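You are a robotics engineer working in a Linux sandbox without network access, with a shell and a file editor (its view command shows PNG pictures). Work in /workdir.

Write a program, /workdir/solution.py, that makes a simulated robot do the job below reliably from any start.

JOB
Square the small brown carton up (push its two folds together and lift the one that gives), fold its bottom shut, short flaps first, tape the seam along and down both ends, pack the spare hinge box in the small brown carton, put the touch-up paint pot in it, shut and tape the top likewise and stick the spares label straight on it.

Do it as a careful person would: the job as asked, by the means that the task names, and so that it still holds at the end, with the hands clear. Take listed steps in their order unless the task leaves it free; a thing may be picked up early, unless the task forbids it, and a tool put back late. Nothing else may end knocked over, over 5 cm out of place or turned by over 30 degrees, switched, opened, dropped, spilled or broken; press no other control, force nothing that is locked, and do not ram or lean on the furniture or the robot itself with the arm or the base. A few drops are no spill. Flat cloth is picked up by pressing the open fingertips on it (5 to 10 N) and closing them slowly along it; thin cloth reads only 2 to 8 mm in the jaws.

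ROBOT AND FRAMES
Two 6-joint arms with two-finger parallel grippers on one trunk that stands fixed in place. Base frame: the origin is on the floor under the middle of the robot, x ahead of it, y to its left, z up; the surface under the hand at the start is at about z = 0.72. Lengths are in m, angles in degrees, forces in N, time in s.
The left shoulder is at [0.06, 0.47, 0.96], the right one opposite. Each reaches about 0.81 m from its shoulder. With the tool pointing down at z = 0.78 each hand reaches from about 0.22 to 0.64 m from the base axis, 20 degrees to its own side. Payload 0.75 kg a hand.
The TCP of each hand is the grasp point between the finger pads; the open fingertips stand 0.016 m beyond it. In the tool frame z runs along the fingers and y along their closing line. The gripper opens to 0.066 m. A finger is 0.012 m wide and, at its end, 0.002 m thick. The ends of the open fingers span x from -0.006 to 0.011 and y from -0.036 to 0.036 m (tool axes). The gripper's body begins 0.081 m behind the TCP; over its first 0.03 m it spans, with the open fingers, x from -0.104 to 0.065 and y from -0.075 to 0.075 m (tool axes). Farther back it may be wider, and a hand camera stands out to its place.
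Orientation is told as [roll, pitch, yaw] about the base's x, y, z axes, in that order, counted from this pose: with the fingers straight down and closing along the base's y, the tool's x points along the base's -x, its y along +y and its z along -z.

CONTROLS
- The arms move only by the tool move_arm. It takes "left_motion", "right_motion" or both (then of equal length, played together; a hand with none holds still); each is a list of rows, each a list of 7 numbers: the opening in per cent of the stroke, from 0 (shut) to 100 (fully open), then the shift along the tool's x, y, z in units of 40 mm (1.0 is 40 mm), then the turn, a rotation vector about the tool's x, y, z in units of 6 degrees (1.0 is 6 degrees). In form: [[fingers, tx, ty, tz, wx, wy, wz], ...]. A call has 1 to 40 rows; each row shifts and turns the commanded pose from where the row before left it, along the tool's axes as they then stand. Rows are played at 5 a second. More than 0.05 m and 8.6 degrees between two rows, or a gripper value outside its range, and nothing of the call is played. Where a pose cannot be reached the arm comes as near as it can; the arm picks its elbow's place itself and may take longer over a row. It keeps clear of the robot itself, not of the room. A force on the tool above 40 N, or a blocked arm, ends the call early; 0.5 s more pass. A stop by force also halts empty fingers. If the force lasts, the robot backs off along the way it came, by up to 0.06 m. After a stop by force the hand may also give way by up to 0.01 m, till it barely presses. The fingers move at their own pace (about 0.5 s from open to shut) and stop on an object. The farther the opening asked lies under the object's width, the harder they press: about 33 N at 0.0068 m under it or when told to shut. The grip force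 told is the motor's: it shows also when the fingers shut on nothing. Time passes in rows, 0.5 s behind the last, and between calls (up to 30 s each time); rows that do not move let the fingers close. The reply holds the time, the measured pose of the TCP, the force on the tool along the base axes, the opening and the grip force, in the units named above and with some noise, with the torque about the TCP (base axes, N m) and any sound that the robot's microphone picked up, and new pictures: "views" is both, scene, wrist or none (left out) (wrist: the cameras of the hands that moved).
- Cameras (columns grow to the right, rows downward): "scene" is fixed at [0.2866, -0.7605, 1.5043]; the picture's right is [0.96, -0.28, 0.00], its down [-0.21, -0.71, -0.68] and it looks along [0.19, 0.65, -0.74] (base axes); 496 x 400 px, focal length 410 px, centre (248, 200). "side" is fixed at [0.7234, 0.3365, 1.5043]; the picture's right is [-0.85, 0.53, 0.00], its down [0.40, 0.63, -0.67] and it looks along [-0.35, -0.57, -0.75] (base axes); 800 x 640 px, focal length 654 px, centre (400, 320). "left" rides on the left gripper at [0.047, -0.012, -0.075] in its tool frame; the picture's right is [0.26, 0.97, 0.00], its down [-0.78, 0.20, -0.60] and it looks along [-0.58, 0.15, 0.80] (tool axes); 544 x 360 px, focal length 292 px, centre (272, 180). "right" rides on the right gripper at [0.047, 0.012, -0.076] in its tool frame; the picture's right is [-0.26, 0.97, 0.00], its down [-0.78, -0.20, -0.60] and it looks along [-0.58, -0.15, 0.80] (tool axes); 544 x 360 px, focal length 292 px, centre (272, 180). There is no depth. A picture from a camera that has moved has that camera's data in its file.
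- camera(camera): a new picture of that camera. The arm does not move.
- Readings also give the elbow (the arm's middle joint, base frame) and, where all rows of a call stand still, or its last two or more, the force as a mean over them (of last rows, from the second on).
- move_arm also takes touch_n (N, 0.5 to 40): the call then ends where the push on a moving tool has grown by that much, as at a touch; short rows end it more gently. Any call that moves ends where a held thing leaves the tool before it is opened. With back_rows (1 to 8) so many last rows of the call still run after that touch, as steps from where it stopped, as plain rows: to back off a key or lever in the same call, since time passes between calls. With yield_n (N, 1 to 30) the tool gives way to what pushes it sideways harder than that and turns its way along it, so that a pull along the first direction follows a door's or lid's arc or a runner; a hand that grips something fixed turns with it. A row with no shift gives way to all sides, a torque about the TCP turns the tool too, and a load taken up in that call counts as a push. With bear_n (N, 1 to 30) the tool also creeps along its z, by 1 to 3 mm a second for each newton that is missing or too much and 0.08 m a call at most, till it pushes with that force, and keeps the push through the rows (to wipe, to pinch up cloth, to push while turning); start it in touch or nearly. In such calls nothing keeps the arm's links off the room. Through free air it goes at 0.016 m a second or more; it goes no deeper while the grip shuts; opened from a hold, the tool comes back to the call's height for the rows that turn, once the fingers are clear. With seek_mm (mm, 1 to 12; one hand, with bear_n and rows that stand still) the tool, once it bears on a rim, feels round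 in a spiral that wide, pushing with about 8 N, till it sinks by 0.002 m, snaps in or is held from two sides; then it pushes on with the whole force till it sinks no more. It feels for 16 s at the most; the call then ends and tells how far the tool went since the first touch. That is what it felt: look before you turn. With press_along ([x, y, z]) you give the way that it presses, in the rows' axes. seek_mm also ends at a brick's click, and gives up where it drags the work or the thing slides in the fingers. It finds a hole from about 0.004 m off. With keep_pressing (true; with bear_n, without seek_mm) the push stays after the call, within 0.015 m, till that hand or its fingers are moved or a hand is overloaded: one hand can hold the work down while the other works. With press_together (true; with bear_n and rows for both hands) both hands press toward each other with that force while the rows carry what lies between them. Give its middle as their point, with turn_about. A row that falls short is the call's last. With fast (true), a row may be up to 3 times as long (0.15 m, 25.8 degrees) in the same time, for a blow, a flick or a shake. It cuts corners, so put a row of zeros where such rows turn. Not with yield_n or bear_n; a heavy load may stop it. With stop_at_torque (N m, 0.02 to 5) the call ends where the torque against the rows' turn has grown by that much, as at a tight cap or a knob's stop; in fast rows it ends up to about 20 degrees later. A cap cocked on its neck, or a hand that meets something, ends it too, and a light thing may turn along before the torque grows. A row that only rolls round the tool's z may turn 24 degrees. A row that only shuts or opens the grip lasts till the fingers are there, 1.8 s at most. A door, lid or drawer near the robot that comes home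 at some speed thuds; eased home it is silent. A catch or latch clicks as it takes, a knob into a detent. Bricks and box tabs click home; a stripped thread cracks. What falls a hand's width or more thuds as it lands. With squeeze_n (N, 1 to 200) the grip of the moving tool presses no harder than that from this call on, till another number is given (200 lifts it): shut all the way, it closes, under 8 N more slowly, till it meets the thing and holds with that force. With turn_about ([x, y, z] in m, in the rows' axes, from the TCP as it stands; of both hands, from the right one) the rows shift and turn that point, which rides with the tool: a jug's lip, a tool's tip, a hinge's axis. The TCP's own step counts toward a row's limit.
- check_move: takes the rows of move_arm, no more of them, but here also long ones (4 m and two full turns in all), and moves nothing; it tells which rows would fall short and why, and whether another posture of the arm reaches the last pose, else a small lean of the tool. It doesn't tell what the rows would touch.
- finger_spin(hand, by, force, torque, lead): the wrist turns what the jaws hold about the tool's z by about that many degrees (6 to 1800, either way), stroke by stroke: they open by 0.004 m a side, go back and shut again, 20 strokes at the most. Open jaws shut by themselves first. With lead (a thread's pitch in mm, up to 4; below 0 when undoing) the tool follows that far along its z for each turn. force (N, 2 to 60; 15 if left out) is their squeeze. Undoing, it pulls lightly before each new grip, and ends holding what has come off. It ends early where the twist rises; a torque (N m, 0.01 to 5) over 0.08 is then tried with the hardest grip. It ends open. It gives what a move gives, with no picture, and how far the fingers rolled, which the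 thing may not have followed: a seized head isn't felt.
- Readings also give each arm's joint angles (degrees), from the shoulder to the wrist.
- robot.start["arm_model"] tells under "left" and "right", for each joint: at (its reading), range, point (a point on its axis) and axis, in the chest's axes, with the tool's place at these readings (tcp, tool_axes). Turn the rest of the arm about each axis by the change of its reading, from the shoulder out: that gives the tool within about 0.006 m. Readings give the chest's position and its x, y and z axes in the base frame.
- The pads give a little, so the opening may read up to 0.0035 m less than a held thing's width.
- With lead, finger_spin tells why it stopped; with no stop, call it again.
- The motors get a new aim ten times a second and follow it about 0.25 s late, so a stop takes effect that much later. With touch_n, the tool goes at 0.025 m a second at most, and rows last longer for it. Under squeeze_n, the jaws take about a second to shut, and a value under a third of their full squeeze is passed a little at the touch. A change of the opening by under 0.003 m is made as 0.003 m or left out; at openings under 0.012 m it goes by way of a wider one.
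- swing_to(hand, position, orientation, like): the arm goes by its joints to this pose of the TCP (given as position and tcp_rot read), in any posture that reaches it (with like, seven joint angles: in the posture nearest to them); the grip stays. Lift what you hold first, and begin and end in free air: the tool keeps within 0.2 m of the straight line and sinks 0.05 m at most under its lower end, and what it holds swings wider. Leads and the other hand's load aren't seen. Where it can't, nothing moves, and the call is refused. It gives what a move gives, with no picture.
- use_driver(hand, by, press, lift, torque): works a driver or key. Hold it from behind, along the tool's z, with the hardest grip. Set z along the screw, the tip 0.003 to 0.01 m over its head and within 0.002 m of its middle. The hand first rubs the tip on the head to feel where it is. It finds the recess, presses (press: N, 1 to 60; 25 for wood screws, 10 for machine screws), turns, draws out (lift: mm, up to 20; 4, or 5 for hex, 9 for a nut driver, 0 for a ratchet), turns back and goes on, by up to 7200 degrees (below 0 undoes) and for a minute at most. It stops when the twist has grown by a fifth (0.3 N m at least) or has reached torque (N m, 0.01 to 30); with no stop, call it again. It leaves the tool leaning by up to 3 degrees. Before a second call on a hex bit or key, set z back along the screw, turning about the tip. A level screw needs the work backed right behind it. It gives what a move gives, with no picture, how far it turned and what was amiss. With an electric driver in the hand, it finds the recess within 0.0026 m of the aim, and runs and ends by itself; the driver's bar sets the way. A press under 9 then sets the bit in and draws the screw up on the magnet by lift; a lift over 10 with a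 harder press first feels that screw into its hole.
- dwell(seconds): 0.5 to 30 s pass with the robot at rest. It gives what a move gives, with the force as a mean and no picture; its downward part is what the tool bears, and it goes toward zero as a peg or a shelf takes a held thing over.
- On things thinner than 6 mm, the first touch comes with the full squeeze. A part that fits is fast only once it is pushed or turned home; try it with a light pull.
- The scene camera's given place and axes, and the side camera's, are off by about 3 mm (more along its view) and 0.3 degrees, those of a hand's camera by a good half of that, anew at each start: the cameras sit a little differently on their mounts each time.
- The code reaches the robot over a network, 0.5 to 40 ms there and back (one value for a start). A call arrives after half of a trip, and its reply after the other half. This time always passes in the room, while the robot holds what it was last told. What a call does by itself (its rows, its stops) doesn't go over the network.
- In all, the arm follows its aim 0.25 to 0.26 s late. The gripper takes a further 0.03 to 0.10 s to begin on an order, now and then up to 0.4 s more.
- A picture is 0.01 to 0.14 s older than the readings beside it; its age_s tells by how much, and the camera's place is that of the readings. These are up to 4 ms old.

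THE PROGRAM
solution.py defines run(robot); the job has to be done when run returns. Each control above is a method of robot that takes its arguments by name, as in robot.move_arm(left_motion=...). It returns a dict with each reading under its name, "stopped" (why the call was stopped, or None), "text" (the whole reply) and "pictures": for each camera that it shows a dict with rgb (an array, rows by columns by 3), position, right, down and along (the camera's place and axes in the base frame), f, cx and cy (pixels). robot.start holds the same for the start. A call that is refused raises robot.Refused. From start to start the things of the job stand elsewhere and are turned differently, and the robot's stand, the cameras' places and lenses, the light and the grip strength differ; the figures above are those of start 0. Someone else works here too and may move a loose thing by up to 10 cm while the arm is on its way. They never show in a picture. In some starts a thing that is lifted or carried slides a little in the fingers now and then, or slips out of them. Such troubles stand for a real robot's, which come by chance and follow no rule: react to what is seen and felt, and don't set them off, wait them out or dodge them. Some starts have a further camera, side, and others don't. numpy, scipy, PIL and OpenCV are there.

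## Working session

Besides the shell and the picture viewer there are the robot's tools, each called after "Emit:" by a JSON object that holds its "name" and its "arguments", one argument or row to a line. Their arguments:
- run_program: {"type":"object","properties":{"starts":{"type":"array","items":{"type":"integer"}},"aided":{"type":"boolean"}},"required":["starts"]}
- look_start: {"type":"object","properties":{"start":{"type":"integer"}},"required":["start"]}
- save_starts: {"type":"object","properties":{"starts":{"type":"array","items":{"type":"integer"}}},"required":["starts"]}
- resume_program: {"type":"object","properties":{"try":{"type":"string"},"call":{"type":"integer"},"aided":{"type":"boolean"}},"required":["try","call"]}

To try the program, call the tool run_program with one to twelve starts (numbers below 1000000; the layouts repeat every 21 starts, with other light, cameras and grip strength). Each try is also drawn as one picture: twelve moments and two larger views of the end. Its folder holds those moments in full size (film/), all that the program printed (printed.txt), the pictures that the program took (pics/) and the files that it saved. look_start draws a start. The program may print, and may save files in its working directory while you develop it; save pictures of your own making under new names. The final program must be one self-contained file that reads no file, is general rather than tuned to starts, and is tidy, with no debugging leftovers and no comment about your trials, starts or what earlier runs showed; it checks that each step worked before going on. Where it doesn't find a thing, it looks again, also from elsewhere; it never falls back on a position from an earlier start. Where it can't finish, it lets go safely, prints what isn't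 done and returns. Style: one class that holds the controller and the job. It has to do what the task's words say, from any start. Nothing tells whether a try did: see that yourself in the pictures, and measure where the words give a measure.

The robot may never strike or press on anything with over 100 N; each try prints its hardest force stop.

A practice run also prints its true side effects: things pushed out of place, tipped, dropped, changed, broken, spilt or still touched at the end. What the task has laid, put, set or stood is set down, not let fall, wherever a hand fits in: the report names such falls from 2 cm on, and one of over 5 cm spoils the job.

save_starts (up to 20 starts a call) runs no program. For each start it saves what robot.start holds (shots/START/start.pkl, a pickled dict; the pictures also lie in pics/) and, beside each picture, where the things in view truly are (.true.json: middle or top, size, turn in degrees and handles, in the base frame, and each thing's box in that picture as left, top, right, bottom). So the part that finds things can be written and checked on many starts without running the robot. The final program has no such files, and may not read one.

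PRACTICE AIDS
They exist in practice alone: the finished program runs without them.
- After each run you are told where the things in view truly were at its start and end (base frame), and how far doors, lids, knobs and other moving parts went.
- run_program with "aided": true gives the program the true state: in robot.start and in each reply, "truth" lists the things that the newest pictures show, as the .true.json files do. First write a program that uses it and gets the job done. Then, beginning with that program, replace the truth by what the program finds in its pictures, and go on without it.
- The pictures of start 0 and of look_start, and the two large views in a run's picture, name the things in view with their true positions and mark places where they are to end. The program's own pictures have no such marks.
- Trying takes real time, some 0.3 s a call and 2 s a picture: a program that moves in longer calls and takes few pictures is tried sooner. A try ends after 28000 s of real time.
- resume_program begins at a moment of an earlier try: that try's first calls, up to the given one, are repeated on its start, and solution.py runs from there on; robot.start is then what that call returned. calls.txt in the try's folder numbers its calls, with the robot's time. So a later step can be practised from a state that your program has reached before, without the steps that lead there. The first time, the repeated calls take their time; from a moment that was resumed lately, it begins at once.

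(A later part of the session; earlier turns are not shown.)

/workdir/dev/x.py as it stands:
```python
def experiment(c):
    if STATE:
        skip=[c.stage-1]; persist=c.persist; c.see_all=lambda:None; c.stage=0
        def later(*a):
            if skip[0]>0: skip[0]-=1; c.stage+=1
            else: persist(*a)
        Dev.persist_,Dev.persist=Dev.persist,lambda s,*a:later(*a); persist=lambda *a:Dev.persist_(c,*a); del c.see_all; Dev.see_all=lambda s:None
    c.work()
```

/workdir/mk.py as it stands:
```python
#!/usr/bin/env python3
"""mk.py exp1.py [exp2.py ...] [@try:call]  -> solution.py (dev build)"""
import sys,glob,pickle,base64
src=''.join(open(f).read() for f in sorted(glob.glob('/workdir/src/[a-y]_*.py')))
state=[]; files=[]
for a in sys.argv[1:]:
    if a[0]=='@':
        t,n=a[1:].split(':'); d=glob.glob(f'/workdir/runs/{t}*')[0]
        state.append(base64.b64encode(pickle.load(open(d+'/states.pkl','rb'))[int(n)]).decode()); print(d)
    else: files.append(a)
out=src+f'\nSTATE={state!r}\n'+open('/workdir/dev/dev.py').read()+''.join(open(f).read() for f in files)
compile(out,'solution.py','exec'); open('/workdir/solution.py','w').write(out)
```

Emit:
{"name": "resume_program", "arguments": {
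  "try": "095_start1025",
  "call": 502,
  "aided": true
}}

```text
start 1025: the program ran to its end; ended at 1027 s after 46 calls; force stops 0; side effects: none; picture: runs/096_start1025/film.png
truly, at the start (base frame, m): small brown carton middle [0.46, -0.055, 0.722], turned -90.0 degrees; spare hinge box middle [0.455, -0.417, 0.741], turned -151.0 degrees; small brown carton inside top [0.415, -0.055, 0.808], turned -90.0 degrees; touch-up paint pot middle [0.59, -0.41, 0.748], turned -90.0 degrees; spares label middle [0.544, 0.16, 0.795], turned -90.0 degrees; small brown carton left bottom flap middle [0.37, -0.02, 0.729], turned to 0.0 degrees (shut 90.0, open 0.0); small brown carton front bottom flap middle [0.366, -0.055, 0.722], turned to 0.0 degrees (shut 90.0, open 0.0); small brown carton left wall middle [0.46, -0.02, 0.729], turned to 2.0 degrees (shut 90.0, open 0.0); small brown carton left top flap middle [0.55, -0.02, 0.729], turned to 0.0 degrees (shut 90.0, open 0.0); label feeder middle [0.57, 0.16, 0.757], turned -90.0 degrees; small brown carton right bottom flap middle [0.37, -0.26, 0.725], turned to -0.0 degrees (shut 90.0, open 0.0); small brown carton back bottom flap middle [0.366, -0.225, 0.732], turned to 0.0 degrees (shut 90.0, open 0.0); small brown carton right wall middle [0.46, -0.26, 0.725], turned to 2.0 degrees (shut 90.0, open 0.0); small brown carton back wall middle [0.46, -0.225, 0.732], turned to 178.0 degrees (shut 90.0, open 0.0); small brown carton right top flap middle [0.55, -0.26, 0.725], turned to -0.0 degrees (shut 90.0, open 0.0); small brown carton back top flap middle [0.554, -0.225, 0.732], turned to 0.0 degrees (shut 90.0, open 0.0)
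truly, at the end (base frame, m): small brown carton middle [0.342, -0.162, 0.772], turned 147.0 degrees; spare hinge box middle [0.368, -0.121, 0.744], turned -123.0 degrees; small brown carton inside top [0.388, -0.089, 0.728], turned 147.0 degrees; touch-up paint pot middle [0.409, -0.051, 0.751], turned -78.0 degrees; spares label middle [0.544, 0.16, 0.795], turned -90.0 degrees; small brown carton right top flap middle [0.32, -0.044, 0.817], turned to 92.5 degrees (shut 90.0, open 0.0); small brown carton right wall middle [0.283, -0.022, 0.772], turned to 87.9 degrees (shut 90.0, open 0.0); small brown carton left top flap middle [0.451, -0.131, 0.819], turned to 90.6 degrees (shut 90.0, open 0.0); small brown carton back top flap middle [0.407, -0.049, 0.823], turned to 90.3 degrees (shut 90.0, open 0.0); small brown carton left wall middle [0.489, -0.153, 0.772], turned to 87.9 degrees (shut 90.0, open 0.0); small brown carton front top flap middle [0.365, -0.126, 0.823], turned to 90.2 degrees (shut 90.0, open 0.0); carton leaflet middle [0.77, -0.19, 0.853], turned -90.0 degrees; small brown carton right bottom flap middle [0.32, -0.044, 0.726], turned to 90.9 degrees (shut 90.0, open 0.0); small brown carton back wall middle [0.43, -0.013, 0.772], turned to 92.1 degrees (shut 90.0, open 0.0); small brown carton left bottom flap middle [0.451, -0.131, 0.726], turned to 90.7 degrees (shut 90.0, open 0.0); small brown carton back bottom flap middle [0.407, -0.049, 0.722], turned to 90.0 degrees (shut 90.0, open 0.0)
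truly, parts that move: small brown carton left bottom flap turns from 90 (shut) to 0 (open) degrees: 0 at the start, 0 to 160.5 on the way, 90.7 at the end; small brown carton front bottom flap turns from 90 (shut) to 0 (open) degrees: 0 at the start, -3.3 to 90.5 on the way, 90 at the end; small brown carton left wall turns from 90 (shut) to 0 (open) degrees: 2 at the start, 2 to 135 on the way, 87.9 at the end; small brown carton left top flap turns from 90 (shut) to 0 (open) degrees: 0 at the start, -0.6 to 152.9 on the way, 90.6 at the end; small brown carton right bottom flap turns from 90 (shut) to 0 (open) degrees: -0 at the start, -0 to 160.2 on the way, 90.9 at the end; small brown carton back bottom flap turns from 90 (shut) to 0 (open) degrees: 0 at the start, -2.7 to 90.5 on the way, 90 at the end; small brown carton right wall turns from 90 (shut) to 0 (open) degrees: 2 at the start, 2 to 135 on the way, 87.9 at the end; small brown carton back wall turns from 90 (shut) to 0 (open) degrees: 178 at the start, 45 to 178 on the way, 92.1 at the end
True
```

```bash
cd /workdir && head -24 runs/096_start1025/trace.txt | cut -c1-150; tail -13 runs/096_start1025/trace.txt | tr '\n' ';'
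```

```text
#503 experiment:2501 C[342 -164 772] 147 t90 w88  R[-1 -1 0][-12 -5 -6] [387 -90 -33][90 92 90 91] roller[150 -2 -7] GAM50 m[144 -1 -2] F0.1 Z-0.1/-0 
#504 experiment:2502 C[342 -164 772] 147 t90 w88  R[2 -3 1][1 0 0] [387 -90 -33][90 92 90 91] roller[153 1 -44] GAM51 m[149 1 -40] F0.5 Z-0.7/-0 B77
#505 skip:2506 C[342 -164 772] 147 t90 w88  R[0 0 -6][17 5 -5] [387 -90 -33][90 92 90 91] roller[141 -2 -50] GAM50 m[136 -1 -46] F-0.1 Z-0.2/-0 B77
#506 skip:2506 C[342 -164 772] 147 t90 w88  R[-5 5 -6][17 3 -5] [387 -90 -33][90 92 90 91] roller[137 1 -52] GAM51 m[126 0 -44] F5.1 Z0.4/-0 B78
#507 TEXT skip:2506 heard: snap, rip
#507 skip:2506 C[342 -164 772] 147 t90 w88  R[-8 8 -6][15 1 -5] [387 -90 -33][90 92 90 91] roller[136 -1 -53] GAM50 m[119 0 -43] F5.3 Z2.7/0 B79
#508 skip:2506 C[342 -164 772] 147 t90 w88  R[-10 10 -6][16 1 -6] [387 -90 -33][90 92 90 91] roller[136 -1 -54] GAM50 m[116 0 -42] F5.8 Z3.8/-0 B80
#509 TEXT skip:2506 heard: snap, rip
#509 skip:2506 C[342 -164 772] 147 t90 w88  R[-10 10 -10][8 -2 -10] [387 -90 -33][90 92 90 91] roller[136 -3 -20] GAM50 m[115 -2 -8] F5.5 Z4.0/-0 B79
#510 skip:2506 C[342 -164 772] 147 t90 w88  R[-9 10 -9][7 -1 -10] [387 -90 -33][90 92 90 91] roller[136 -1 -11] GAM50 m[114 0 2] F5.6 Z4.9/0 B79
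#511 skip:2506 C[342 -164 772] 147 t90 w88  R[-4 8 -5][14 7 -2] [387 -90 -33][90 92 90 91] roller[119 5 16] GAM51 m[113 5 22] F0.2 Z8.3/-0 B83
#512 skip:2506 C[342 -164 772] 147 t90 w88  R[-5 8 -5][14 6 -2] [387 -90 -33][90 92 90 91] roller[112 -2 16] GAM50 m[106 1 21] F0.4 Z7.7/0 B85
#513 TEXT skip:2506 heard: rip
#513 skip:2506 C[342 -164 772] 147 t90 w88  R[-3 1 2][7 3 12] [387 -90 -33][90 92 90 91] roller[108 -3 11] GAM50 m[108 -1 16] F1.7 Z17.1/9 B89
#514 TEXT skip:2506 heard: rip
#514 skip:2506 C[342 -164 772] 147 t90 w88  R[4 -6 3][8 3 13] [387 -90 -33][90 92 90 91] roller[92 -5 12] GAM51 m[91 -3 15] F2.5 Z12.7/11 B89
#515 hold_beside_seam:1959 C[342 -164 772] 147 t90 w88 L[1 1 -4][0 0 -6]  [387 -90 -33][90 92 90 91] roller[92 -5 12] GAM51 m[91 -4 16] F2.3 Z13.5/11 
#516 hold_beside_seam:1960 C[342 -164 772] 147 t90 w88 L[1 2 -1][-9 7 2]  [387 -90 -33][90 92 90 91] roller[92 -5 12] GAM51 m[91 -4 16] F2.3 Z13.5/11 
#517 hold_beside_seam:1961 C[342 -164 772] 147 t90 w88 L[1 1 1][2 -1 5]  [387 -90 -33][90 92 90 91] roller[92 -5 12] GAM51 m[91 -4 16] F2.3 Z13.5/11 B
#518 hold_beside_seam:1962 C[342 -164 772] 147 t90 w88 L[1 1 0][3 -1 19]  [387 -90 -33][90 92 90 91] roller[92 -6 11] GAM50 m[90 -4 15] F2.2 Z13.7/11 
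#519 TEXT tape_along:1972 heard: rip
#519 tape_along:1972 C[342 -164 772] 147 t90 w88  R[1 -2 3][6 3 13] [387 -90 -33][90 92 90 91] roller[45 -4 11] GAM50 m[43 -1 15] F1.4 Z10.9/11 B88
#520 TEXT tape_along:1972 heard: rip
#520 tape_along:1972 C[342 -164 772] 147 t90 w88  R[0 -1 2][7 4 13] [387 -90 -33][90 92 90 91] roller[3 -2 11] GAM50 m[2 0 15] F1.0 Z11.8/11 B88
#548 see check_tape:2012 [387 -86 -33] 88 off [-3 3 0] q [23 23] 0:77/7 2:77/9 err [1 1 0] 88 [90 92 90 91];#548 tape 0.02 0.94;#548 tape -0.02 0.96;#548 tape 0.05 0.96;#548 tape -0.05 0.94;#548 tape 0.08 0.96;#548 tape -0.08 0.93;#548 tape 0.11 0.93;#548 tape -0.11 0.84;#548 tape 0.1365 0.88;#548 tape -0.1365 0.74;#548 tape 0.1585 0.88;#548 tape -0.1585 0.85;
```

```bash
cd /workdir && ./mk.py dev/x.py
```

```text
(no output)
```

Emit:
{"name": "run_program", "arguments": {
  "starts": [2998,2999,3000,3001,3002,3003,3004,3005],
  "aided": true
}}

```text
start 2998: the program ran to its end; ended at 1096 s after 580 calls; force stops 0; side effects: none; picture: runs/097_start2998/film.png
truly, at the start (base frame, m): small brown carton middle [0.391, -0.12, 0.722], turned -98.0 degrees; spare hinge box middle [0.395, -0.442, 0.741], turned -10.0 degrees; small brown carton inside top [0.347, -0.114, 0.808], turned -98.0 degrees; touch-up paint pot middle [0.55, -0.453, 0.748], turned -82.0 degrees; spares label middle [0.497, 0.126, 0.795], turned -90.0 degrees; small brown carton back wall middle [0.369, -0.288, 0.732], turned to 178.0 degrees (shut 90.0, open 0.0); small brown carton back top flap middle [0.462, -0.301, 0.732], turned to 0.0 degrees (shut 90.0, open 0.0); red tape gun middle [0.46, -0.583, 0.749], turned -8.0 degrees; small brown carton left bottom flap middle [0.307, -0.073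, 0.729], turned to 0.0 degrees (shut 90.0, open 0.0); small brown carton back bottom flap middle [0.276, -0.275, 0.732], turned to 0.0 degrees (shut 90.0, open 0.0); small brown carton front bottom flap middle [0.298, -0.107, 0.722], turned to 0.0 degrees (shut 90.0, open 0.0); small brown carton left wall middle [0.396, -0.085, 0.729], turned to 2.0 degrees (shut 90.0, open 0.0); label feeder middle [0.523, 0.126, 0.757], turned -90.0 degrees; small brown carton left top flap middle [0.485, -0.097, 0.729], turned to 0.0 degrees (shut 90.0, open 0.0); small brown carton front top flap middle [0.484, -0.132, 0.722], turned to 0.0 degrees (shut 90.0, open 0.0); carton leaflet middle [0.686, -0.183, 0.853], turned -97.0 degrees
truly, at the end (base frame, m): small brown carton middle [0.325, -0.166, 0.772], turned 147.0 degrees; spare hinge box middle [0.345, -0.124, 0.744], turned -123.0 degrees; small brown carton inside top [0.373, -0.093, 0.728], turned 147.0 degrees; spares label middle [0.394, -0.057, 0.825], turned -123.0 degrees; small brown carton front top flap middle [0.349, -0.13, 0.823], turned to 90.3 degrees (shut 90.0, open 0.0); small brown carton left top flap middle [0.435, -0.136, 0.815], turned to 94.9 degrees (shut 90.0, open 0.0)
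truly, parts that move: small brown carton back wall turns from 90 (shut) to 0 (open) degrees: 178 at the start, 45 to 178 on the way, 92.2 at the end; small brown carton back top flap turns from 90 (shut) to 0 (open) degrees: 0 at the start, -1.2 to 90.4 on the way, 90.4 at the end; small brown carton left bottom flap turns from 90 (shut) to 0 (open) degrees: 0 at the start, 0 to 160.9 on the way, 93.9 at the end; small brown carton back bottom flap turns from 90 (shut) to 0 (open) degrees: 0 at the start, -1.9 to 90.5 on the way, 90 at the end; small brown carton front bottom flap turns from 90 (shut) to 0 (open) degrees: 0 at the start, -1.5 to 90.5 on the way, 90 at the end; small brown carton left wall turns from 90 (shut) to 0 (open) degrees: 2 at the start, 2 to 135 on the way, 87.8 at the end; small brown carton left top flap turns from 90 (shut) to 0 (open) degrees: 0 at the start, -0.3 to 158.1 on the way, 94.9 at the end; small brown carton front top flap turns from 90 (shut) to 0 (open) degrees: 0 at the start, -0.6 to 90.4 on the way, 90.3 at the end
#25 all [-3 -3 0] box[-6 -2 -1] feeder[-1 -4 -2] gun[-5 -1 -1] leaflet[-2 -4 0] pot[-6 -4 0]
#218 gun in hand [-83 -26 -7] 51.9 true [-84 -27 -2] 51.8 roller err [-2 -2 5]
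#464 gun in hand [-89 -25 -8] 51.5 true [-91 -26 -2] 51.3 roller err [-2 -2 5]
#574 label 1.2 0.37 [370 -92 -34][90 94 90 95] label[0 42 0] inhand[-166 92 234] y-123.0 t0
The carton is packed, taped and labelled.

start 2999: the program ran to its end; ended at 1035 s after 560 calls; force stops 0; side effects: none; picture: runs/097_start2999/film.png
truly, at the start (base frame, m): small brown carton middle [0.46, -0.055, 0.722], turned -90.0 degrees; spare hinge box middle [0.455, -0.417, 0.741], turned -151.0 degrees; small brown carton inside top [0.415, -0.055, 0.808], turned -90.0 degrees; touch-up paint pot middle [0.59, -0.41, 0.748], turned -90.0 degrees; spares label middle [0.544, 0.16, 0.795], turned -90.0 degrees; small brown carton back bottom flap middle [0.366, -0.225, 0.732], turned to 0.0 degrees (shut 90.0, open 0.0); small brown carton left bottom flap middle [0.37, -0.02, 0.729], turned to 0.0 degrees (shut 90.0, open 0.0); small brown carton right bottom flap middle [0.37, -0.26, 0.725], turned to -0.0 degrees (shut 90.0, open 0.0); small brown carton front bottom flap middle [0.366, -0.055, 0.722], turned to 0.0 degrees (shut 90.0, open 0.0); small brown carton back wall middle [0.46, -0.225, 0.732], turned to 178.0 degrees (shut 90.0, open 0.0); small brown carton left wall middle [0.46, -0.02, 0.729], turned to 2.0 degrees (shut 90.0, open 0.0); small brown carton right wall middle [0.46, -0.26, 0.725], turned to 2.0 degrees (shut 90.0, open 0.0); small brown carton left top flap middle [0.55, -0.02, 0.729], turned to 0.0 degrees (shut 90.0, open 0.0); small brown carton back top flap middle [0.554, -0.225, 0.732], turned to 0.0 degrees (shut 90.0, open 0.0); small brown carton right top flap middle [0.55, -0.26, 0.725], turned to -0.0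 degrees (shut 90.0, open 0.0); label feeder middle [0.57, 0.16, 0.757], turned -90.0 degrees
truly, at the end (base frame, m): small brown carton middle [0.341, -0.162, 0.772], turned 146.0 degrees; spare hinge box middle [0.367, -0.119, 0.744], turned -126.0 degrees; small brown carton inside top [0.39, -0.09, 0.728], turned 146.0 degrees; touch-up paint pot middle [0.409, -0.054, 0.751], turned -78.0 degrees; spares label middle [0.411, -0.057, 0.825], turned -124.0 degrees; small brown carton front top flap middle [0.366, -0.126, 0.823], turned to 90.2 degrees (shut 90.0, open 0.0); small brown carton left top flap middle [0.452, -0.134, 0.817], turned to 92.9 degrees (shut 90.0, open 0.0)
truly, parts that move: small brown carton back bottom flap turns from 90 (shut) to 0 (open) degrees: 0 at the start, -1.2 to 90.4 on the way, 90 at the end; small brown carton left bottom flap turns from 90 (shut) to 0 (open) degrees: 0 at the start, 0 to 158.9 on the way, 92 at the end; small brown carton right bottom flap turns from 90 (shut) to 0 (open) degrees: -0 at the start, -0.3 to 156.8 on the way, 89.9 at the end; small brown carton front bottom flap turns from 90 (shut) to 0 (open) degrees: 0 at the start, -0.7 to 90.4 on the way, 90 at the end; small brown carton back wall turns from 90 (shut) to 0 (open) degrees: 178 at the start, 45 to 178 on the way, 92.2 at the end; small brown carton left wall turns from 90 (shut) to 0 (open) degrees: 2 at the start, 2 to 135 on the way, 87.8 at the end; small brown carton right wall turns from 90 (shut) to 0 (open) degrees: 2 at the start, 2 to 135 on the way, 87.8 at the end; small brown carton left top flap turns from 90 (shut) to 0 (open) degrees: 0 at the start, -0.7 to 155.1 on the way, 92.9 at the end
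#25 all [1 1 0] box[2 1 1] feeder[2 1 2] gun[2 3 0] leaflet[4 2 0] pot[2 1 0]
#202 gun in hand [-84 -26 -6] 51.5 true [-83 -27 -7] 50.9 roller err [2 1 -2]
#444 gun in hand [-82 -25 -8] 51.5 true [-84 -26 -6] 51.1 roller err [-1 -1 0]
#554 label 2.2 0.27 [388 -88 -34][90 94 90 93] label[1 39 0] inhand[-189 72 228] y-124.0 t0
The carton is packed, taped and labelled.

start 3000: the program ran to its end; ended at 1040 s after 570 calls; force stops 0; side effects: none; picture: runs/097_start3000/film.png
truly, at the start (base frame, m): small brown carton middle [0.41, -0.105, 0.722], turned -90.0 degrees; spare hinge box middle [0.42, -0.46, 0.741], turned 0.0 degrees; small brown carton inside top [0.365, -0.105, 0.808], turned -90.0 degrees; touch-up paint pot middle [0.54, -0.46, 0.748], turned -90.0 degrees; spares label middle [0.494, 0.11, 0.795], turned -90.0 degrees; small brown carton left bottom flap middle [0.32, -0.07, 0.729], turned to 0.0 degrees (shut 90.0, open 0.0); small brown carton front bottom flap middle [0.316, -0.105, 0.722], turned to 0.0 degrees (shut 90.0, open 0.0); small brown carton left wall middle [0.41, -0.07, 0.729], turned to 2.0 degrees (shut 90.0, open 0.0); small brown carton right wall middle [0.41, -0.31, 0.725], turned to 2.0 degrees (shut 90.0, open 0.0); small brown carton back wall middle [0.41, -0.275, 0.732], turned to 178.0 degrees (shut 90.0, open 0.0); small brown carton right bottom flap middle [0.32, -0.31, 0.725], turned to -0.0 degrees (shut 90.0, open 0.0); small brown carton back bottom flap middle [0.316, -0.275, 0.732], turned to 0.0 degrees (shut 90.0, open 0.0); small brown carton left top flap middle [0.5, -0.07, 0.729], turned to 0.0 degrees (shut 90.0, open 0.0); label feeder middle [0.52, 0.11, 0.757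], turned -90.0 degrees; small brown carton right top flap middle [0.5, -0.31, 0.725], turned to -0.0 degrees (shut 90.0, open 0.0); small brown carton back top flap middle [0.504, -0.275, 0.732], turned to 0.0 degrees (shut 90.0, open 0.0)
truly, at the end (base frame, m): small brown carton middle [0.347, -0.157, 0.772], turned 145.0 degrees; spare hinge box middle [0.372, -0.115, 0.744], turned -123.0 degrees; touch-up paint pot middle [0.417, -0.046, 0.751], turned -80.0 degrees; spares label middle [0.417, -0.051, 0.825], turned -124.0 degrees; small brown carton front top flap middle [0.371, -0.122, 0.823], turned to 90.2 degrees (shut 90.0, open 0.0); small brown carton left top flap middle [0.457, -0.13, 0.817], turned to 92.7 degrees (shut 90.0, open 0.0)
truly, parts that move: small brown carton left bottom flap turns from 90 (shut) to 0 (open) degrees: 0 at the start, -0.1 to 158.3 on the way, 90.3 at the end; small brown carton front bottom flap turns from 90 (shut) to 0 (open) degrees: 0 at the start, -4.2 to 90.5 on the way, 90 at the end; small brown carton left wall turns from 90 (shut) to 0 (open) degrees: 2 at the start, 2 to 135 on the way, 87.9 at the end; small brown carton right wall turns from 90 (shut) to 0 (open) degrees: 2 at the start, 2 to 135 on the way, 87.9 at the end; small brown carton back wall turns from 90 (shut) to 0 (open) degrees: 178 at the start, 45 to 178 on the way, 92.1 at the end; small brown carton right bottom flap turns from 90 (shut) to 0 (open) degrees: -0 at the start, -0 to 155.4 on the way, 89.7 at the end; small brown carton back bottom flap turns from 90 (shut) to 0 (open) degrees: 0 at the start, -1.9 to 90.4 on the way, 90 at the end; small brown carton left top flap turns from 90 (shut) to 0 (open) degrees: 0 at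 the start, 0 to 155.4 on the way, 92.7 at the end
#25 all [-3 -1 0] box[-2 1 0] feeder[-2 0 0] gun[-1 2 0] leaflet[-1 1 0] pot[-2 1 0]
#219 gun in hand [-86 -25 -9] 50.6 true [-88 -28 -4] 52.5 roller err [-3 -6 11]
#458 gun in hand [-84 -26 -10] 47.0 true [-84 -29 -7] 46.8 roller err [-1 -4 2]
#564 label 1.0 0.34 [393 -84 -34][90 91 90 93] label[1 41 0] inhand[-193 78 223] y-124.0 t0
The carton is packed, taped and labelled.

start 3001: the program ran to its end; ended at 1036 s after 557 calls; force stops 0; side effects: none; picture: runs/097_start3001/film.png
truly, at the start (base frame, m): small brown carton middle [0.41, -0.105, 0.722], turned -90.0 degrees; spare hinge box middle [0.42, -0.46, 0.741], turned 0.0 degrees; small brown carton inside top [0.365, -0.105, 0.808], turned -90.0 degrees; touch-up paint pot middle [0.54, -0.46, 0.748], turned -90.0 degrees; spares label middle [0.494, 0.11, 0.795], turned -90.0 degrees; small brown carton right bottom flap middle [0.32, -0.31, 0.725], turned to -0.0 degrees (shut 90.0, open 0.0); small brown carton right wall middle [0.41, -0.31, 0.725], turned to 2.0 degrees (shut 90.0, open 0.0); small brown carton back bottom flap middle [0.316, -0.275, 0.732], turned to 0.0 degrees (shut 90.0, open 0.0); small brown carton back wall middle [0.41, -0.275, 0.732], turned to 178.0 degrees (shut 90.0, open 0.0); small brown carton left bottom flap middle [0.32, -0.07, 0.729], turned to 0.0 degrees (shut 90.0, open 0.0); small brown carton right top flap middle [0.5, -0.31, 0.725], turned to -0.0 degrees (shut 90.0, open 0.0); small brown carton left wall middle [0.41, -0.07, 0.729], turned to 2.0 degrees (shut 90.0, open 0.0); small brown carton back top flap middle [0.504, -0.275, 0.732], turned to 0.0 degrees (shut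 90.0, open 0.0); red tape gun middle [0.421, -0.587, 0.749], turned 0.0 degrees; label feeder middle [0.52, 0.11, 0.757], turned -90.0 degrees; small brown carton front bottom flap middle [0.316, -0.105, 0.722], turned to 0.0 degrees (shut 90.0, open 0.0)
truly, at the end (base frame, m): small brown carton middle [0.337, -0.166, 0.772], turned 145.0 degrees; spare hinge box middle [0.361, -0.125, 0.744], turned -125.0 degrees; small brown carton inside top [0.388, -0.096, 0.728], turned 145.0 degrees; touch-up paint pot middle [0.41, -0.06, 0.751], turned -80.0 degrees; spares label middle [0.409, -0.058, 0.825], turned -125.0 degrees; small brown carton front top flap middle [0.362, -0.131, 0.823], turned to 90.2 degrees (shut 90.0, open 0.0); small brown carton left top flap middle [0.449, -0.14, 0.818], turned to 91.5 degrees (shut 90.0, open 0.0)
truly, parts that move: small brown carton right bottom flap turns from 90 (shut) to 0 (open) degrees: -0 at the start, -0.1 to 157.3 on the way, 90 at the end; small brown carton right wall turns from 90 (shut) to 0 (open) degrees: 2 at the start, 2 to 135 on the way, 87.9 at the end; small brown carton back bottom flap turns from 90 (shut) to 0 (open) degrees: 0 at the start, -0.6 to 90.4 on the way, 90 at the end; small brown carton back wall turns from 90 (shut) to 0 (open) degrees: 178 at the start, 45 to 178 on the way, 92.1 at the end; small brown carton left bottom flap turns from 90 (shut) to 0 (open) degrees: 0 at the start, 0 to 160.7 on the way, 93.9 at the end; small brown carton right top flap turns from 90 (shut) to 0 (open) degrees: -0 at the start, -0 to 155.3 on the way, 94.7 at the end; small brown carton left wall turns from 90 (shut) to 0 (open) degrees: 2 at the start, 2 to 135 on the way, 87.9 at the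 end; small brown carton back top flap turns from 90 (shut) to 0 (open) degrees: 0 at the start, -1.3 to 90.4 on the way, 90.4 at the end
#25 all [0 -1 0] box[0 1 0] feeder[2 0 0] gun[0 3 -1] leaflet[2 1 0] pot[0 1 0]
#212 gun in hand [-83 -25 -8] 44.0 true [-84 -27 -6] 45.1 roller err [-1 -3 5]
#448 gun in hand [-83 -26 -9] 38.8 true [-83 -27 -7] 38.7 roller err [0 -2 1]
#551 label 0.4 0.4 [385 -94 -35][90 95 90 92] label[-1 43 0] inhand[-178 82 233] y-125.0 t0
The carton is packed, taped and labelled.

start 3002: the program ran to its end; ended at 1043 s after 565 calls; force stops 0; side effects: none; picture: runs/097_start3002/film.png
truly, at the start (base frame, m): small brown carton middle [0.41, -0.105, 0.722], turned -90.0 degrees; spare hinge box middle [0.42, -0.46, 0.741], turned 0.0 degrees; small brown carton inside top [0.365, -0.105, 0.808], turned -90.0 degrees; touch-up paint pot middle [0.54, -0.46, 0.748], turned -90.0 degrees; spares label middle [0.494, 0.11, 0.795], turned -90.0 degrees; small brown carton left bottom flap middle [0.32, -0.07, 0.729], turned to 0.0 degrees (shut 90.0, open 0.0); small brown carton left wall middle [0.41, -0.07, 0.729], turned to 2.0 degrees (shut 90.0, open 0.0); label feeder middle [0.52, 0.11, 0.757], turned -90.0 degrees; small brown carton front bottom flap middle [0.316, -0.105, 0.722], turned to 0.0 degrees (shut 90.0, open 0.0); small brown carton left top flap middle [0.5, -0.07, 0.729], turned to 0.0 degrees (shut 90.0, open 0.0); red tape gun middle [0.421, -0.587, 0.749], turned 0.0 degrees; small brown carton front top flap middle [0.504, -0.105, 0.722], turned to 0.0 degrees (shut 90.0, open 0.0); small brown carton back wall middle [0.41, -0.275, 0.732], turned to 178.0 degrees (shut 90.0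, open 0.0); small brown carton back top flap middle [0.504, -0.275, 0.732], turned to 0.0 degrees (shut 90.0, open 0.0); small brown carton back bottom flap middle [0.316, -0.275, 0.732], turned to 0.0 degrees (shut 90.0, open 0.0); carton leaflet middle [0.72, -0.24, 0.853], turned -90.0 degrees
truly, at the end (base frame, m): small brown carton middle [0.341, -0.161, 0.772], turned 146.0 degrees; spare hinge box middle [0.365, -0.116, 0.744], turned -123.0 degrees; small brown carton inside top [0.389, -0.089, 0.728], turned 146.0 degrees; touch-up paint pot middle [0.411, -0.053, 0.751], turned -79.0 degrees; spares label middle [0.41, -0.054, 0.825], turned -124.0 degrees; small brown carton front top flap middle [0.365, -0.126, 0.823], turned to 90.3 degrees (shut 90.0, open 0.0); small brown carton left top flap middle [0.452, -0.133, 0.817], turned to 93.5 degrees (shut 90.0, open 0.0)
truly, parts that move: small brown carton left bottom flap turns from 90 (shut) to 0 (open) degrees: 0 at the start, 0 to 161.7 on the way, 91.9 at the end; small brown carton left wall turns from 90 (shut) to 0 (open) degrees: 2 at the start, 2 to 135 on the way, 88.3 at the end; small brown carton front bottom flap turns from 90 (shut) to 0 (open) degrees: 0 at the start, -6 to 90.5 on the way, 90 at the end; small brown carton left top flap turns from 90 (shut) to 0 (open) degrees: 0 at the start, 0 to 156.2 on the way, 93.5 at the end; small brown carton front top flap turns from 90 (shut) to 0 (open) degrees: 0 at the start, -0.6 to 90.4 on the way, 90.3 at the end; small brown carton back wall turns from 90 (shut) to 0 (open) degrees: 178 at the start, 45 to 178 on the way, 91.7 at the end; small brown carton back top flap turns from 90 (shut) to 0 (open) degrees: 0 at the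 start, -1.3 to 90.4 on the way, 90.3 at the end; small brown carton back bottom flap turns from 90 (shut) to 0 (open) degrees: 0 at the start, -1.7 to 90.5 on the way, 90 at the end
#25 all [-1 -1 0] box[1 1 0] feeder[0 0 0] gun[1 2 0] leaflet[2 2 0] pot[1 1 0]
#215 gun in hand [-84 -26 -7] 39.8 true [-84 -26 -6] 41.3 roller err [0 -2 6]
#456 gun in hand [-83 -26 -8] 39.3 true [-83 -26 -7] 40.4 roller err [-1 -3 4]
#559 label -1.0 0.33 [387 -88 -34][90 92 90 94] label[0 41 0] inhand[-194 69 224] y-124.0 t0
The carton is packed, taped and labelled.

start 3003: the program ran to its end; ended at 1225 s after 645 calls; force stops 0; side effects: none; picture: runs/097_start3003/film.png
truly, at the start (base frame, m): spare hinge box middle [0.418, -0.448, 0.741], turned 14.0 degrees; small brown carton inside top [0.363, -0.11, 0.808], turned -96.0 degrees; touch-up paint pot middle [0.558, -0.436, 0.748], turned -112.0 degrees; spares label middle [0.467, 0.099, 0.795], turned -81.0 degrees; small brown carton left bottom flap middle [0.322, -0.07, 0.729], turned to 0.0 degrees (shut 90.0, open 0.0); label feeder middle [0.493, 0.104, 0.757], turned -81.0 degrees; small brown carton left wall middle [0.411, -0.08, 0.729], turned to 2.0 degrees (shut 90.0, open 0.0); small brown carton front bottom flap middle [0.314, -0.105, 0.722], turned to 0.0 degrees (shut 90.0, open 0.0); small brown carton left top flap middle [0.5, -0.089, 0.729], turned to 0.0 degrees (shut 90.0, open 0.0); small brown carton back wall middle [0.389, -0.284, 0.732], turned to 178.0 degrees (shut 90.0, open 0.0); small brown carton right wall middle [0.385, -0.319, 0.725], turned to 2.0 degrees (shut 90.0, open 0.0); small brown carton right bottom flap middle [0.296, -0.309, 0.725], turned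 to -0.0 degrees (shut 90.0, open 0.0); small brown carton back bottom flap middle [0.296, -0.274, 0.732], turned to 0.0 degrees (shut 90.0, open 0.0); small brown carton front top flap middle [0.501, -0.125, 0.722], turned to 0.0 degrees (shut 90.0, open 0.0); small brown carton back top flap middle [0.482, -0.294, 0.732], turned to 0.0 degrees (shut 90.0, open 0.0); red tape gun middle [0.461, -0.593, 0.749], turned -10.0 degrees
truly, at the end (base frame, m): small brown carton middle [0.342, -0.167, 0.772], turned 144.0 degrees; spare hinge box middle [0.364, -0.126, 0.744], turned -127.0 degrees; small brown carton inside top [0.392, -0.096, 0.728], turned 144.0 degrees; touch-up paint pot middle [0.419, -0.062, 0.751], turned -105.0 degrees; spares label middle [0.42, -0.06, 0.825], turned -125.0 degrees; small brown carton front top flap middle [0.367, -0.132, 0.823], turned to 90.3 degrees (shut 90.0, open 0.0); small brown carton left top flap middle [0.453, -0.142, 0.816], turned to 94.7 degrees (shut 90.0, open 0.0)
truly, parts that move: small brown carton left bottom flap turns from 90 (shut) to 0 (open) degrees: 0 at the start, 0 to 160.2 on the way, 92.6 at the end; small brown carton left wall turns from 90 (shut) to 0 (open) degrees: 2 at the start, 2 to 135 on the way, 87.9 at the end; small brown carton front bottom flap turns from 90 (shut) to 0 (open) degrees: 0 at the start, -3.7 to 90.5 on the way, 90 at the end; small brown carton left top flap turns from 90 (shut) to 0 (open) degrees: 0 at the start, 0 to 157.7 on the way, 94.7 at the end; small brown carton back wall turns from 90 (shut) to 0 (open) degrees: 178 at the start, 45 to 178 on the way, 92.1 at the end; small brown carton right wall turns from 90 (shut) to 0 (open) degrees: 2 at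 the start, 2 to 135 on the way, 87.9 at the end; small brown carton right bottom flap turns from 90 (shut) to 0 (open) degrees: -0 at the start, -0.2 to 157.8 on the way, 89.9 at the end; small brown carton back bottom flap turns from 90 (shut) to 0 (open) degrees: 0 at the start, -1.7 to 90.4 on the way, 90 at the end
#25 all [3 0 0] box[2 2 -1] feeder[5 1 0] gun[3 3 0] leaflet[5 3 0] pot[2 1 0]
#107 see square_up:1540 [337 -189 -1] 91 off [0 -3 -1] q [21 21 21] err [2 1 -1] 91 []
#139 see stand_up:1633 [339 -98 0] 88 off [2 2 0] q [21 21 21] err [3 1 0] 88 []
#236 STOP grasp_gun:1839 stopped in row 11 (right hand): the held thing left the tool; the commanded pose is now th
Taking the gun again: the gun has slipped out of the fingers.
#267 gun in hand [-82 -24 -9] 42.3 true [-83 -24 -8] 42.1 roller err [-1 0 0]
#377 STOP grasp:2102 stopped in row 6 (right hand): the held thing left the tool; the commanded pose is now the
#377 RECOVER ['pack:2134', 'put_in:2156', 'grasp:2102', 'move:1009', 'play:2386', 'play:990', 'take_stop:827'] C[350 -169 772] -168 t90 w88
Mishap: the box has slipped out of the fingers.
#539 gun in hand [-83 -24 -9] 43.6 true [-83 -24 -9] 43.6 roller err [-1 0 1]
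#639 label 0.2 0.39 [390 -94 -36][90 95 90 95] label[4 46 0] inhand[-176 87 237] y-125.0 t0
The carton is packed, taped and labelled.

start 3004: the program ran to its end; ended at 1034 s after 564 calls; force stops 0; side effects: none; picture: runs/097_start3004/film.png
truly, at the start (base frame, m): spare hinge box middle [0.399, -0.408, 0.741], turned -171.0 degrees; small brown carton inside top [0.358, 0.013, 0.808], turned -100.0 degrees; touch-up paint pot middle [0.533, -0.387, 0.748], turned -106.0 degrees; spares label middle [0.528, 0.165, 0.795], turned -92.0 degrees; small brown carton left bottom flap middle [0.32, 0.056, 0.729], turned to 0.0 degrees (shut 90.0, open 0.0); small brown carton left wall middle [0.408, 0.04, 0.729], turned to 2.0 degrees (shut 90.0, open 0.0); small brown carton front bottom flap middle [0.31, 0.022, 0.722], turned to 0.0 degrees (shut 90.0, open 0.0); small brown carton left top flap middle [0.497, 0.024, 0.729], turned to 0.0 degrees (shut 90.0, open 0.0); small brown carton front top flap middle [0.494, -0.012, 0.722], turned to 0.0 degrees (shut 90.0, open 0.0); small brown carton back bottom flap middle [0.279, -0.145, 0.732], turned to 0.0 degrees (shut 90.0, open 0.0); small brown carton back wall middle [0.371, -0.162, 0.732], turned to 178.0 degrees (shut 90.0, open 0.0); label feeder middle [0.554, 0.165, 0.757], turned -92.0 degrees; small brown carton back top flap middle [0.464, -0.179, 0.732], turned to 0.0 degrees (shut 90.0, open 0.0); red tape gun middle [0.428, -0.551, 0.749], turned 9.0 degrees; carton leaflet middle [0.689, -0.128, 0.853], turned -88.0 degrees
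truly, at the end (base frame, m): small brown carton middle [0.327, -0.165, 0.772], turned 147.0 degrees; spare hinge box middle [0.354, -0.117, 0.744], turned 56.0 degrees; small brown carton inside top [0.374, -0.093, 0.728], turned 147.0 degrees; touch-up paint pot middle [0.398, -0.052, 0.751], turned -94.0 degrees; spares label middle [0.395, -0.057, 0.825], turned -123.0 degrees; small brown carton front top flap middle [0.35, -0.129, 0.823], turned to 90.2 degrees (shut 90.0, open 0.0); small brown carton left top flap middle [0.437, -0.135, 0.816], turned to 94.6 degrees (shut 90.0, open 0.0); red tape gun middle [0.433, -0.547, 0.749], turned 8.0 degrees
truly, parts that move: small brown carton left bottom flap turns from 90 (shut) to 0 (open) degrees: 0 at the start, 0 to 161.1 on the way, 94.1 at the end; small brown carton left wall turns from 90 (shut) to 0 (open) degrees: 2 at the start, 2 to 135 on the way, 87.8 at the end; small brown carton front bottom flap turns from 90 (shut) to 0 (open) degrees: 0 at the start, -1.5 to 90.6 on the way, 90 at the end; small brown carton left top flap turns from 90 (shut) to 0 (open) degrees: 0 at the start, 0 to 158.5 on the way, 94.6 at the end; small brown carton front top flap turns from 90 (shut) to 0 (open) degrees: 0 at the start, -0.4 to 90.4 on the way, 90.2 at the end; small brown carton back bottom flap turns from 90 (shut) to 0 (open) degrees: 0 at the start, -2.1 to 90.6 on the way, 90 at the end; small brown carton back wall turns from 90 (shut) to 0 (open) degrees: 178 at the start, 45 to 178 on the way, 92.2 at the end; small brown carton back top flap turns from 90 (shut) to 0 (open) degrees: 0 at the start, -1.4 to 90.4 on the way, 90.4 at the end
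#25 all [1 0 0] box[3 1 0] feeder[2 2 0] gun[3 2 -1] leaflet[5 3 0] pot[3 3 0]
#216 gun in hand [-81 -24 -10] 50.1 true [-83 -23 -10] 49.9 roller err [-2 -1 0]
#455 gun in hand [-82 -24 -10] 50.6 true [-83 -24 -10] 49.7 roller err [-1 -1 -3]
#558 label 0.0 0.38 [372 -91 -33][90 94 90 95] label[1 41 0] inhand[-185 76 230] y-123.0 t0
The carton is packed, taped and labelled.

start 3005: the program ran to its end; ended at 1044 s after 569 calls; force stops 0; side effects: none; picture: runs/097_start3005/film.png
truly, at the start (base frame, m): small brown carton middle [0.425, -0.112, 0.722], turned -84.0 degrees; spare hinge box middle [0.476, -0.432, 0.741], turned 1.0 degrees; small brown carton inside top [0.38, -0.116, 0.808], turned -84.0 degrees; touch-up paint pot middle [0.567, -0.426, 0.748], turned -100.0 degrees; spares label middle [0.535, 0.168, 0.795], turned -101.0 degrees; small brown carton back wall middle [0.442, -0.281, 0.732], turned to 178.0 degrees (shut 90.0, open 0.0); small brown carton right bottom flap middle [0.357, -0.325, 0.725], turned to -0.0 degrees (shut 90.0, open 0.0); small brown carton back bottom flap middle [0.349, -0.291, 0.732], turned to 0.0 degrees (shut 90.0, open 0.0); small brown carton right top flap middle [0.536, -0.306, 0.725], turned to -0.0 degrees (shut 90.0, open 0.0); small brown carton back top flap middle [0.536, -0.271, 0.732], turned to 0.0 degrees (shut 90.0, open 0.0); red tape gun middle [0.573, -0.568, 0.749], turned 1.0 degrees; small brown carton left bottom flap middle [0.332, -0.086, 0.729], turned to 0.0 degrees (shut 90.0, open 0.0); small brown carton front bottom flap middle [0.331, -0.122, 0.722], turned to 0.0 degrees (shut 90.0, open 0.0); small brown carton left wall middle [0.421, -0.077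, 0.729], turned to 2.0 degrees (shut 90.0, open 0.0); small brown carton left top flap middle [0.511, -0.068, 0.729], turned to 0.0 degrees (shut 90.0, open 0.0); orange t-shirt middle [0.427, -0.747, 0.764], its own corners (two of the hem, then the upper outer ends) [[0.333, -0.755, 0.723], [0.437, -0.729, 0.722], [0.346, -0.876, 0.732], [0.358, -0.688, 0.721]], the middle of its top edge [0.537, -0.779, 0.725], 12% lying open
truly, at the end (base frame, m): small brown carton middle [0.348, -0.164, 0.772], turned 147.0 degrees; spare hinge box middle [0.375, -0.118, 0.744], turned -124.0 degrees; small brown carton inside top [0.395, -0.091, 0.728], turned 147.0 degrees; touch-up paint pot middle [0.414, -0.057, 0.751], turned -89.0 degrees; spares label middle [0.411, -0.055, 0.825], turned -122.0 degrees; small brown carton front top flap middle [0.371, -0.127, 0.823], turned to 90.2 degrees (shut 90.0, open 0.0); small brown carton left top flap middle [0.458, -0.133, 0.817], turned to 93.0 degrees (shut 90.0, open 0.0)
truly, parts that move: small brown carton back wall turns from 90 (shut) to 0 (open) degrees: 178 at the start, 45 to 178 on the way, 92.2 at the end; small brown carton right bottom flap turns from 90 (shut) to 0 (open) degrees: -0 at the start, -0 to 158.5 on the way, 89.7 at the end; small brown carton back bottom flap turns from 90 (shut) to 0 (open) degrees: 0 at the start, -2 to 90.4 on the way, 90 at the end; small brown carton right top flap turns from 90 (shut) to 0 (open) degrees: -0 at the start, -0 to 156.7 on the way, 94.5 at the end; small brown carton back top flap turns from 90 (shut) to 0 (open) degrees: 0 at the start, -1.1 to 90.4 on the way, 90.4 at the end; small brown carton left bottom flap turns from 90 (shut) to 0 (open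) degrees: 0 at the start, 0 to 160.1 on the way, 91.6 at the end; small brown carton front bottom flap turns from 90 (shut) to 0 (open) degrees: 0 at the start, 0 to 90.4 on the way, 90 at the end; small brown carton left wall turns from 90 (shut) to 0 (open) degrees: 2 at the start, 2 to 135 on the way, 87.8 at the end
#25 all [3 0 0] box[2 1 1] feeder[3 -1 -1] gun[2 2 -1] leaflet[5 -1 0] pot[2 2 0]
#200 gun in hand [-80 -27 -8] 50.4 true [-80 -27 -10] 50.7 roller err [1 0 -1]
#450 gun in hand [-80 -26 -10] 50.3 true [-80 -27 -10] 50.4 roller err [0 0 0]
#563 label 0.2 0.38 [392 -89 -33][90 94 90 93] label[-3 39 0] inhand[-179 52 234] y-122.0 t0
The carton is packed, taped and labelled.
```

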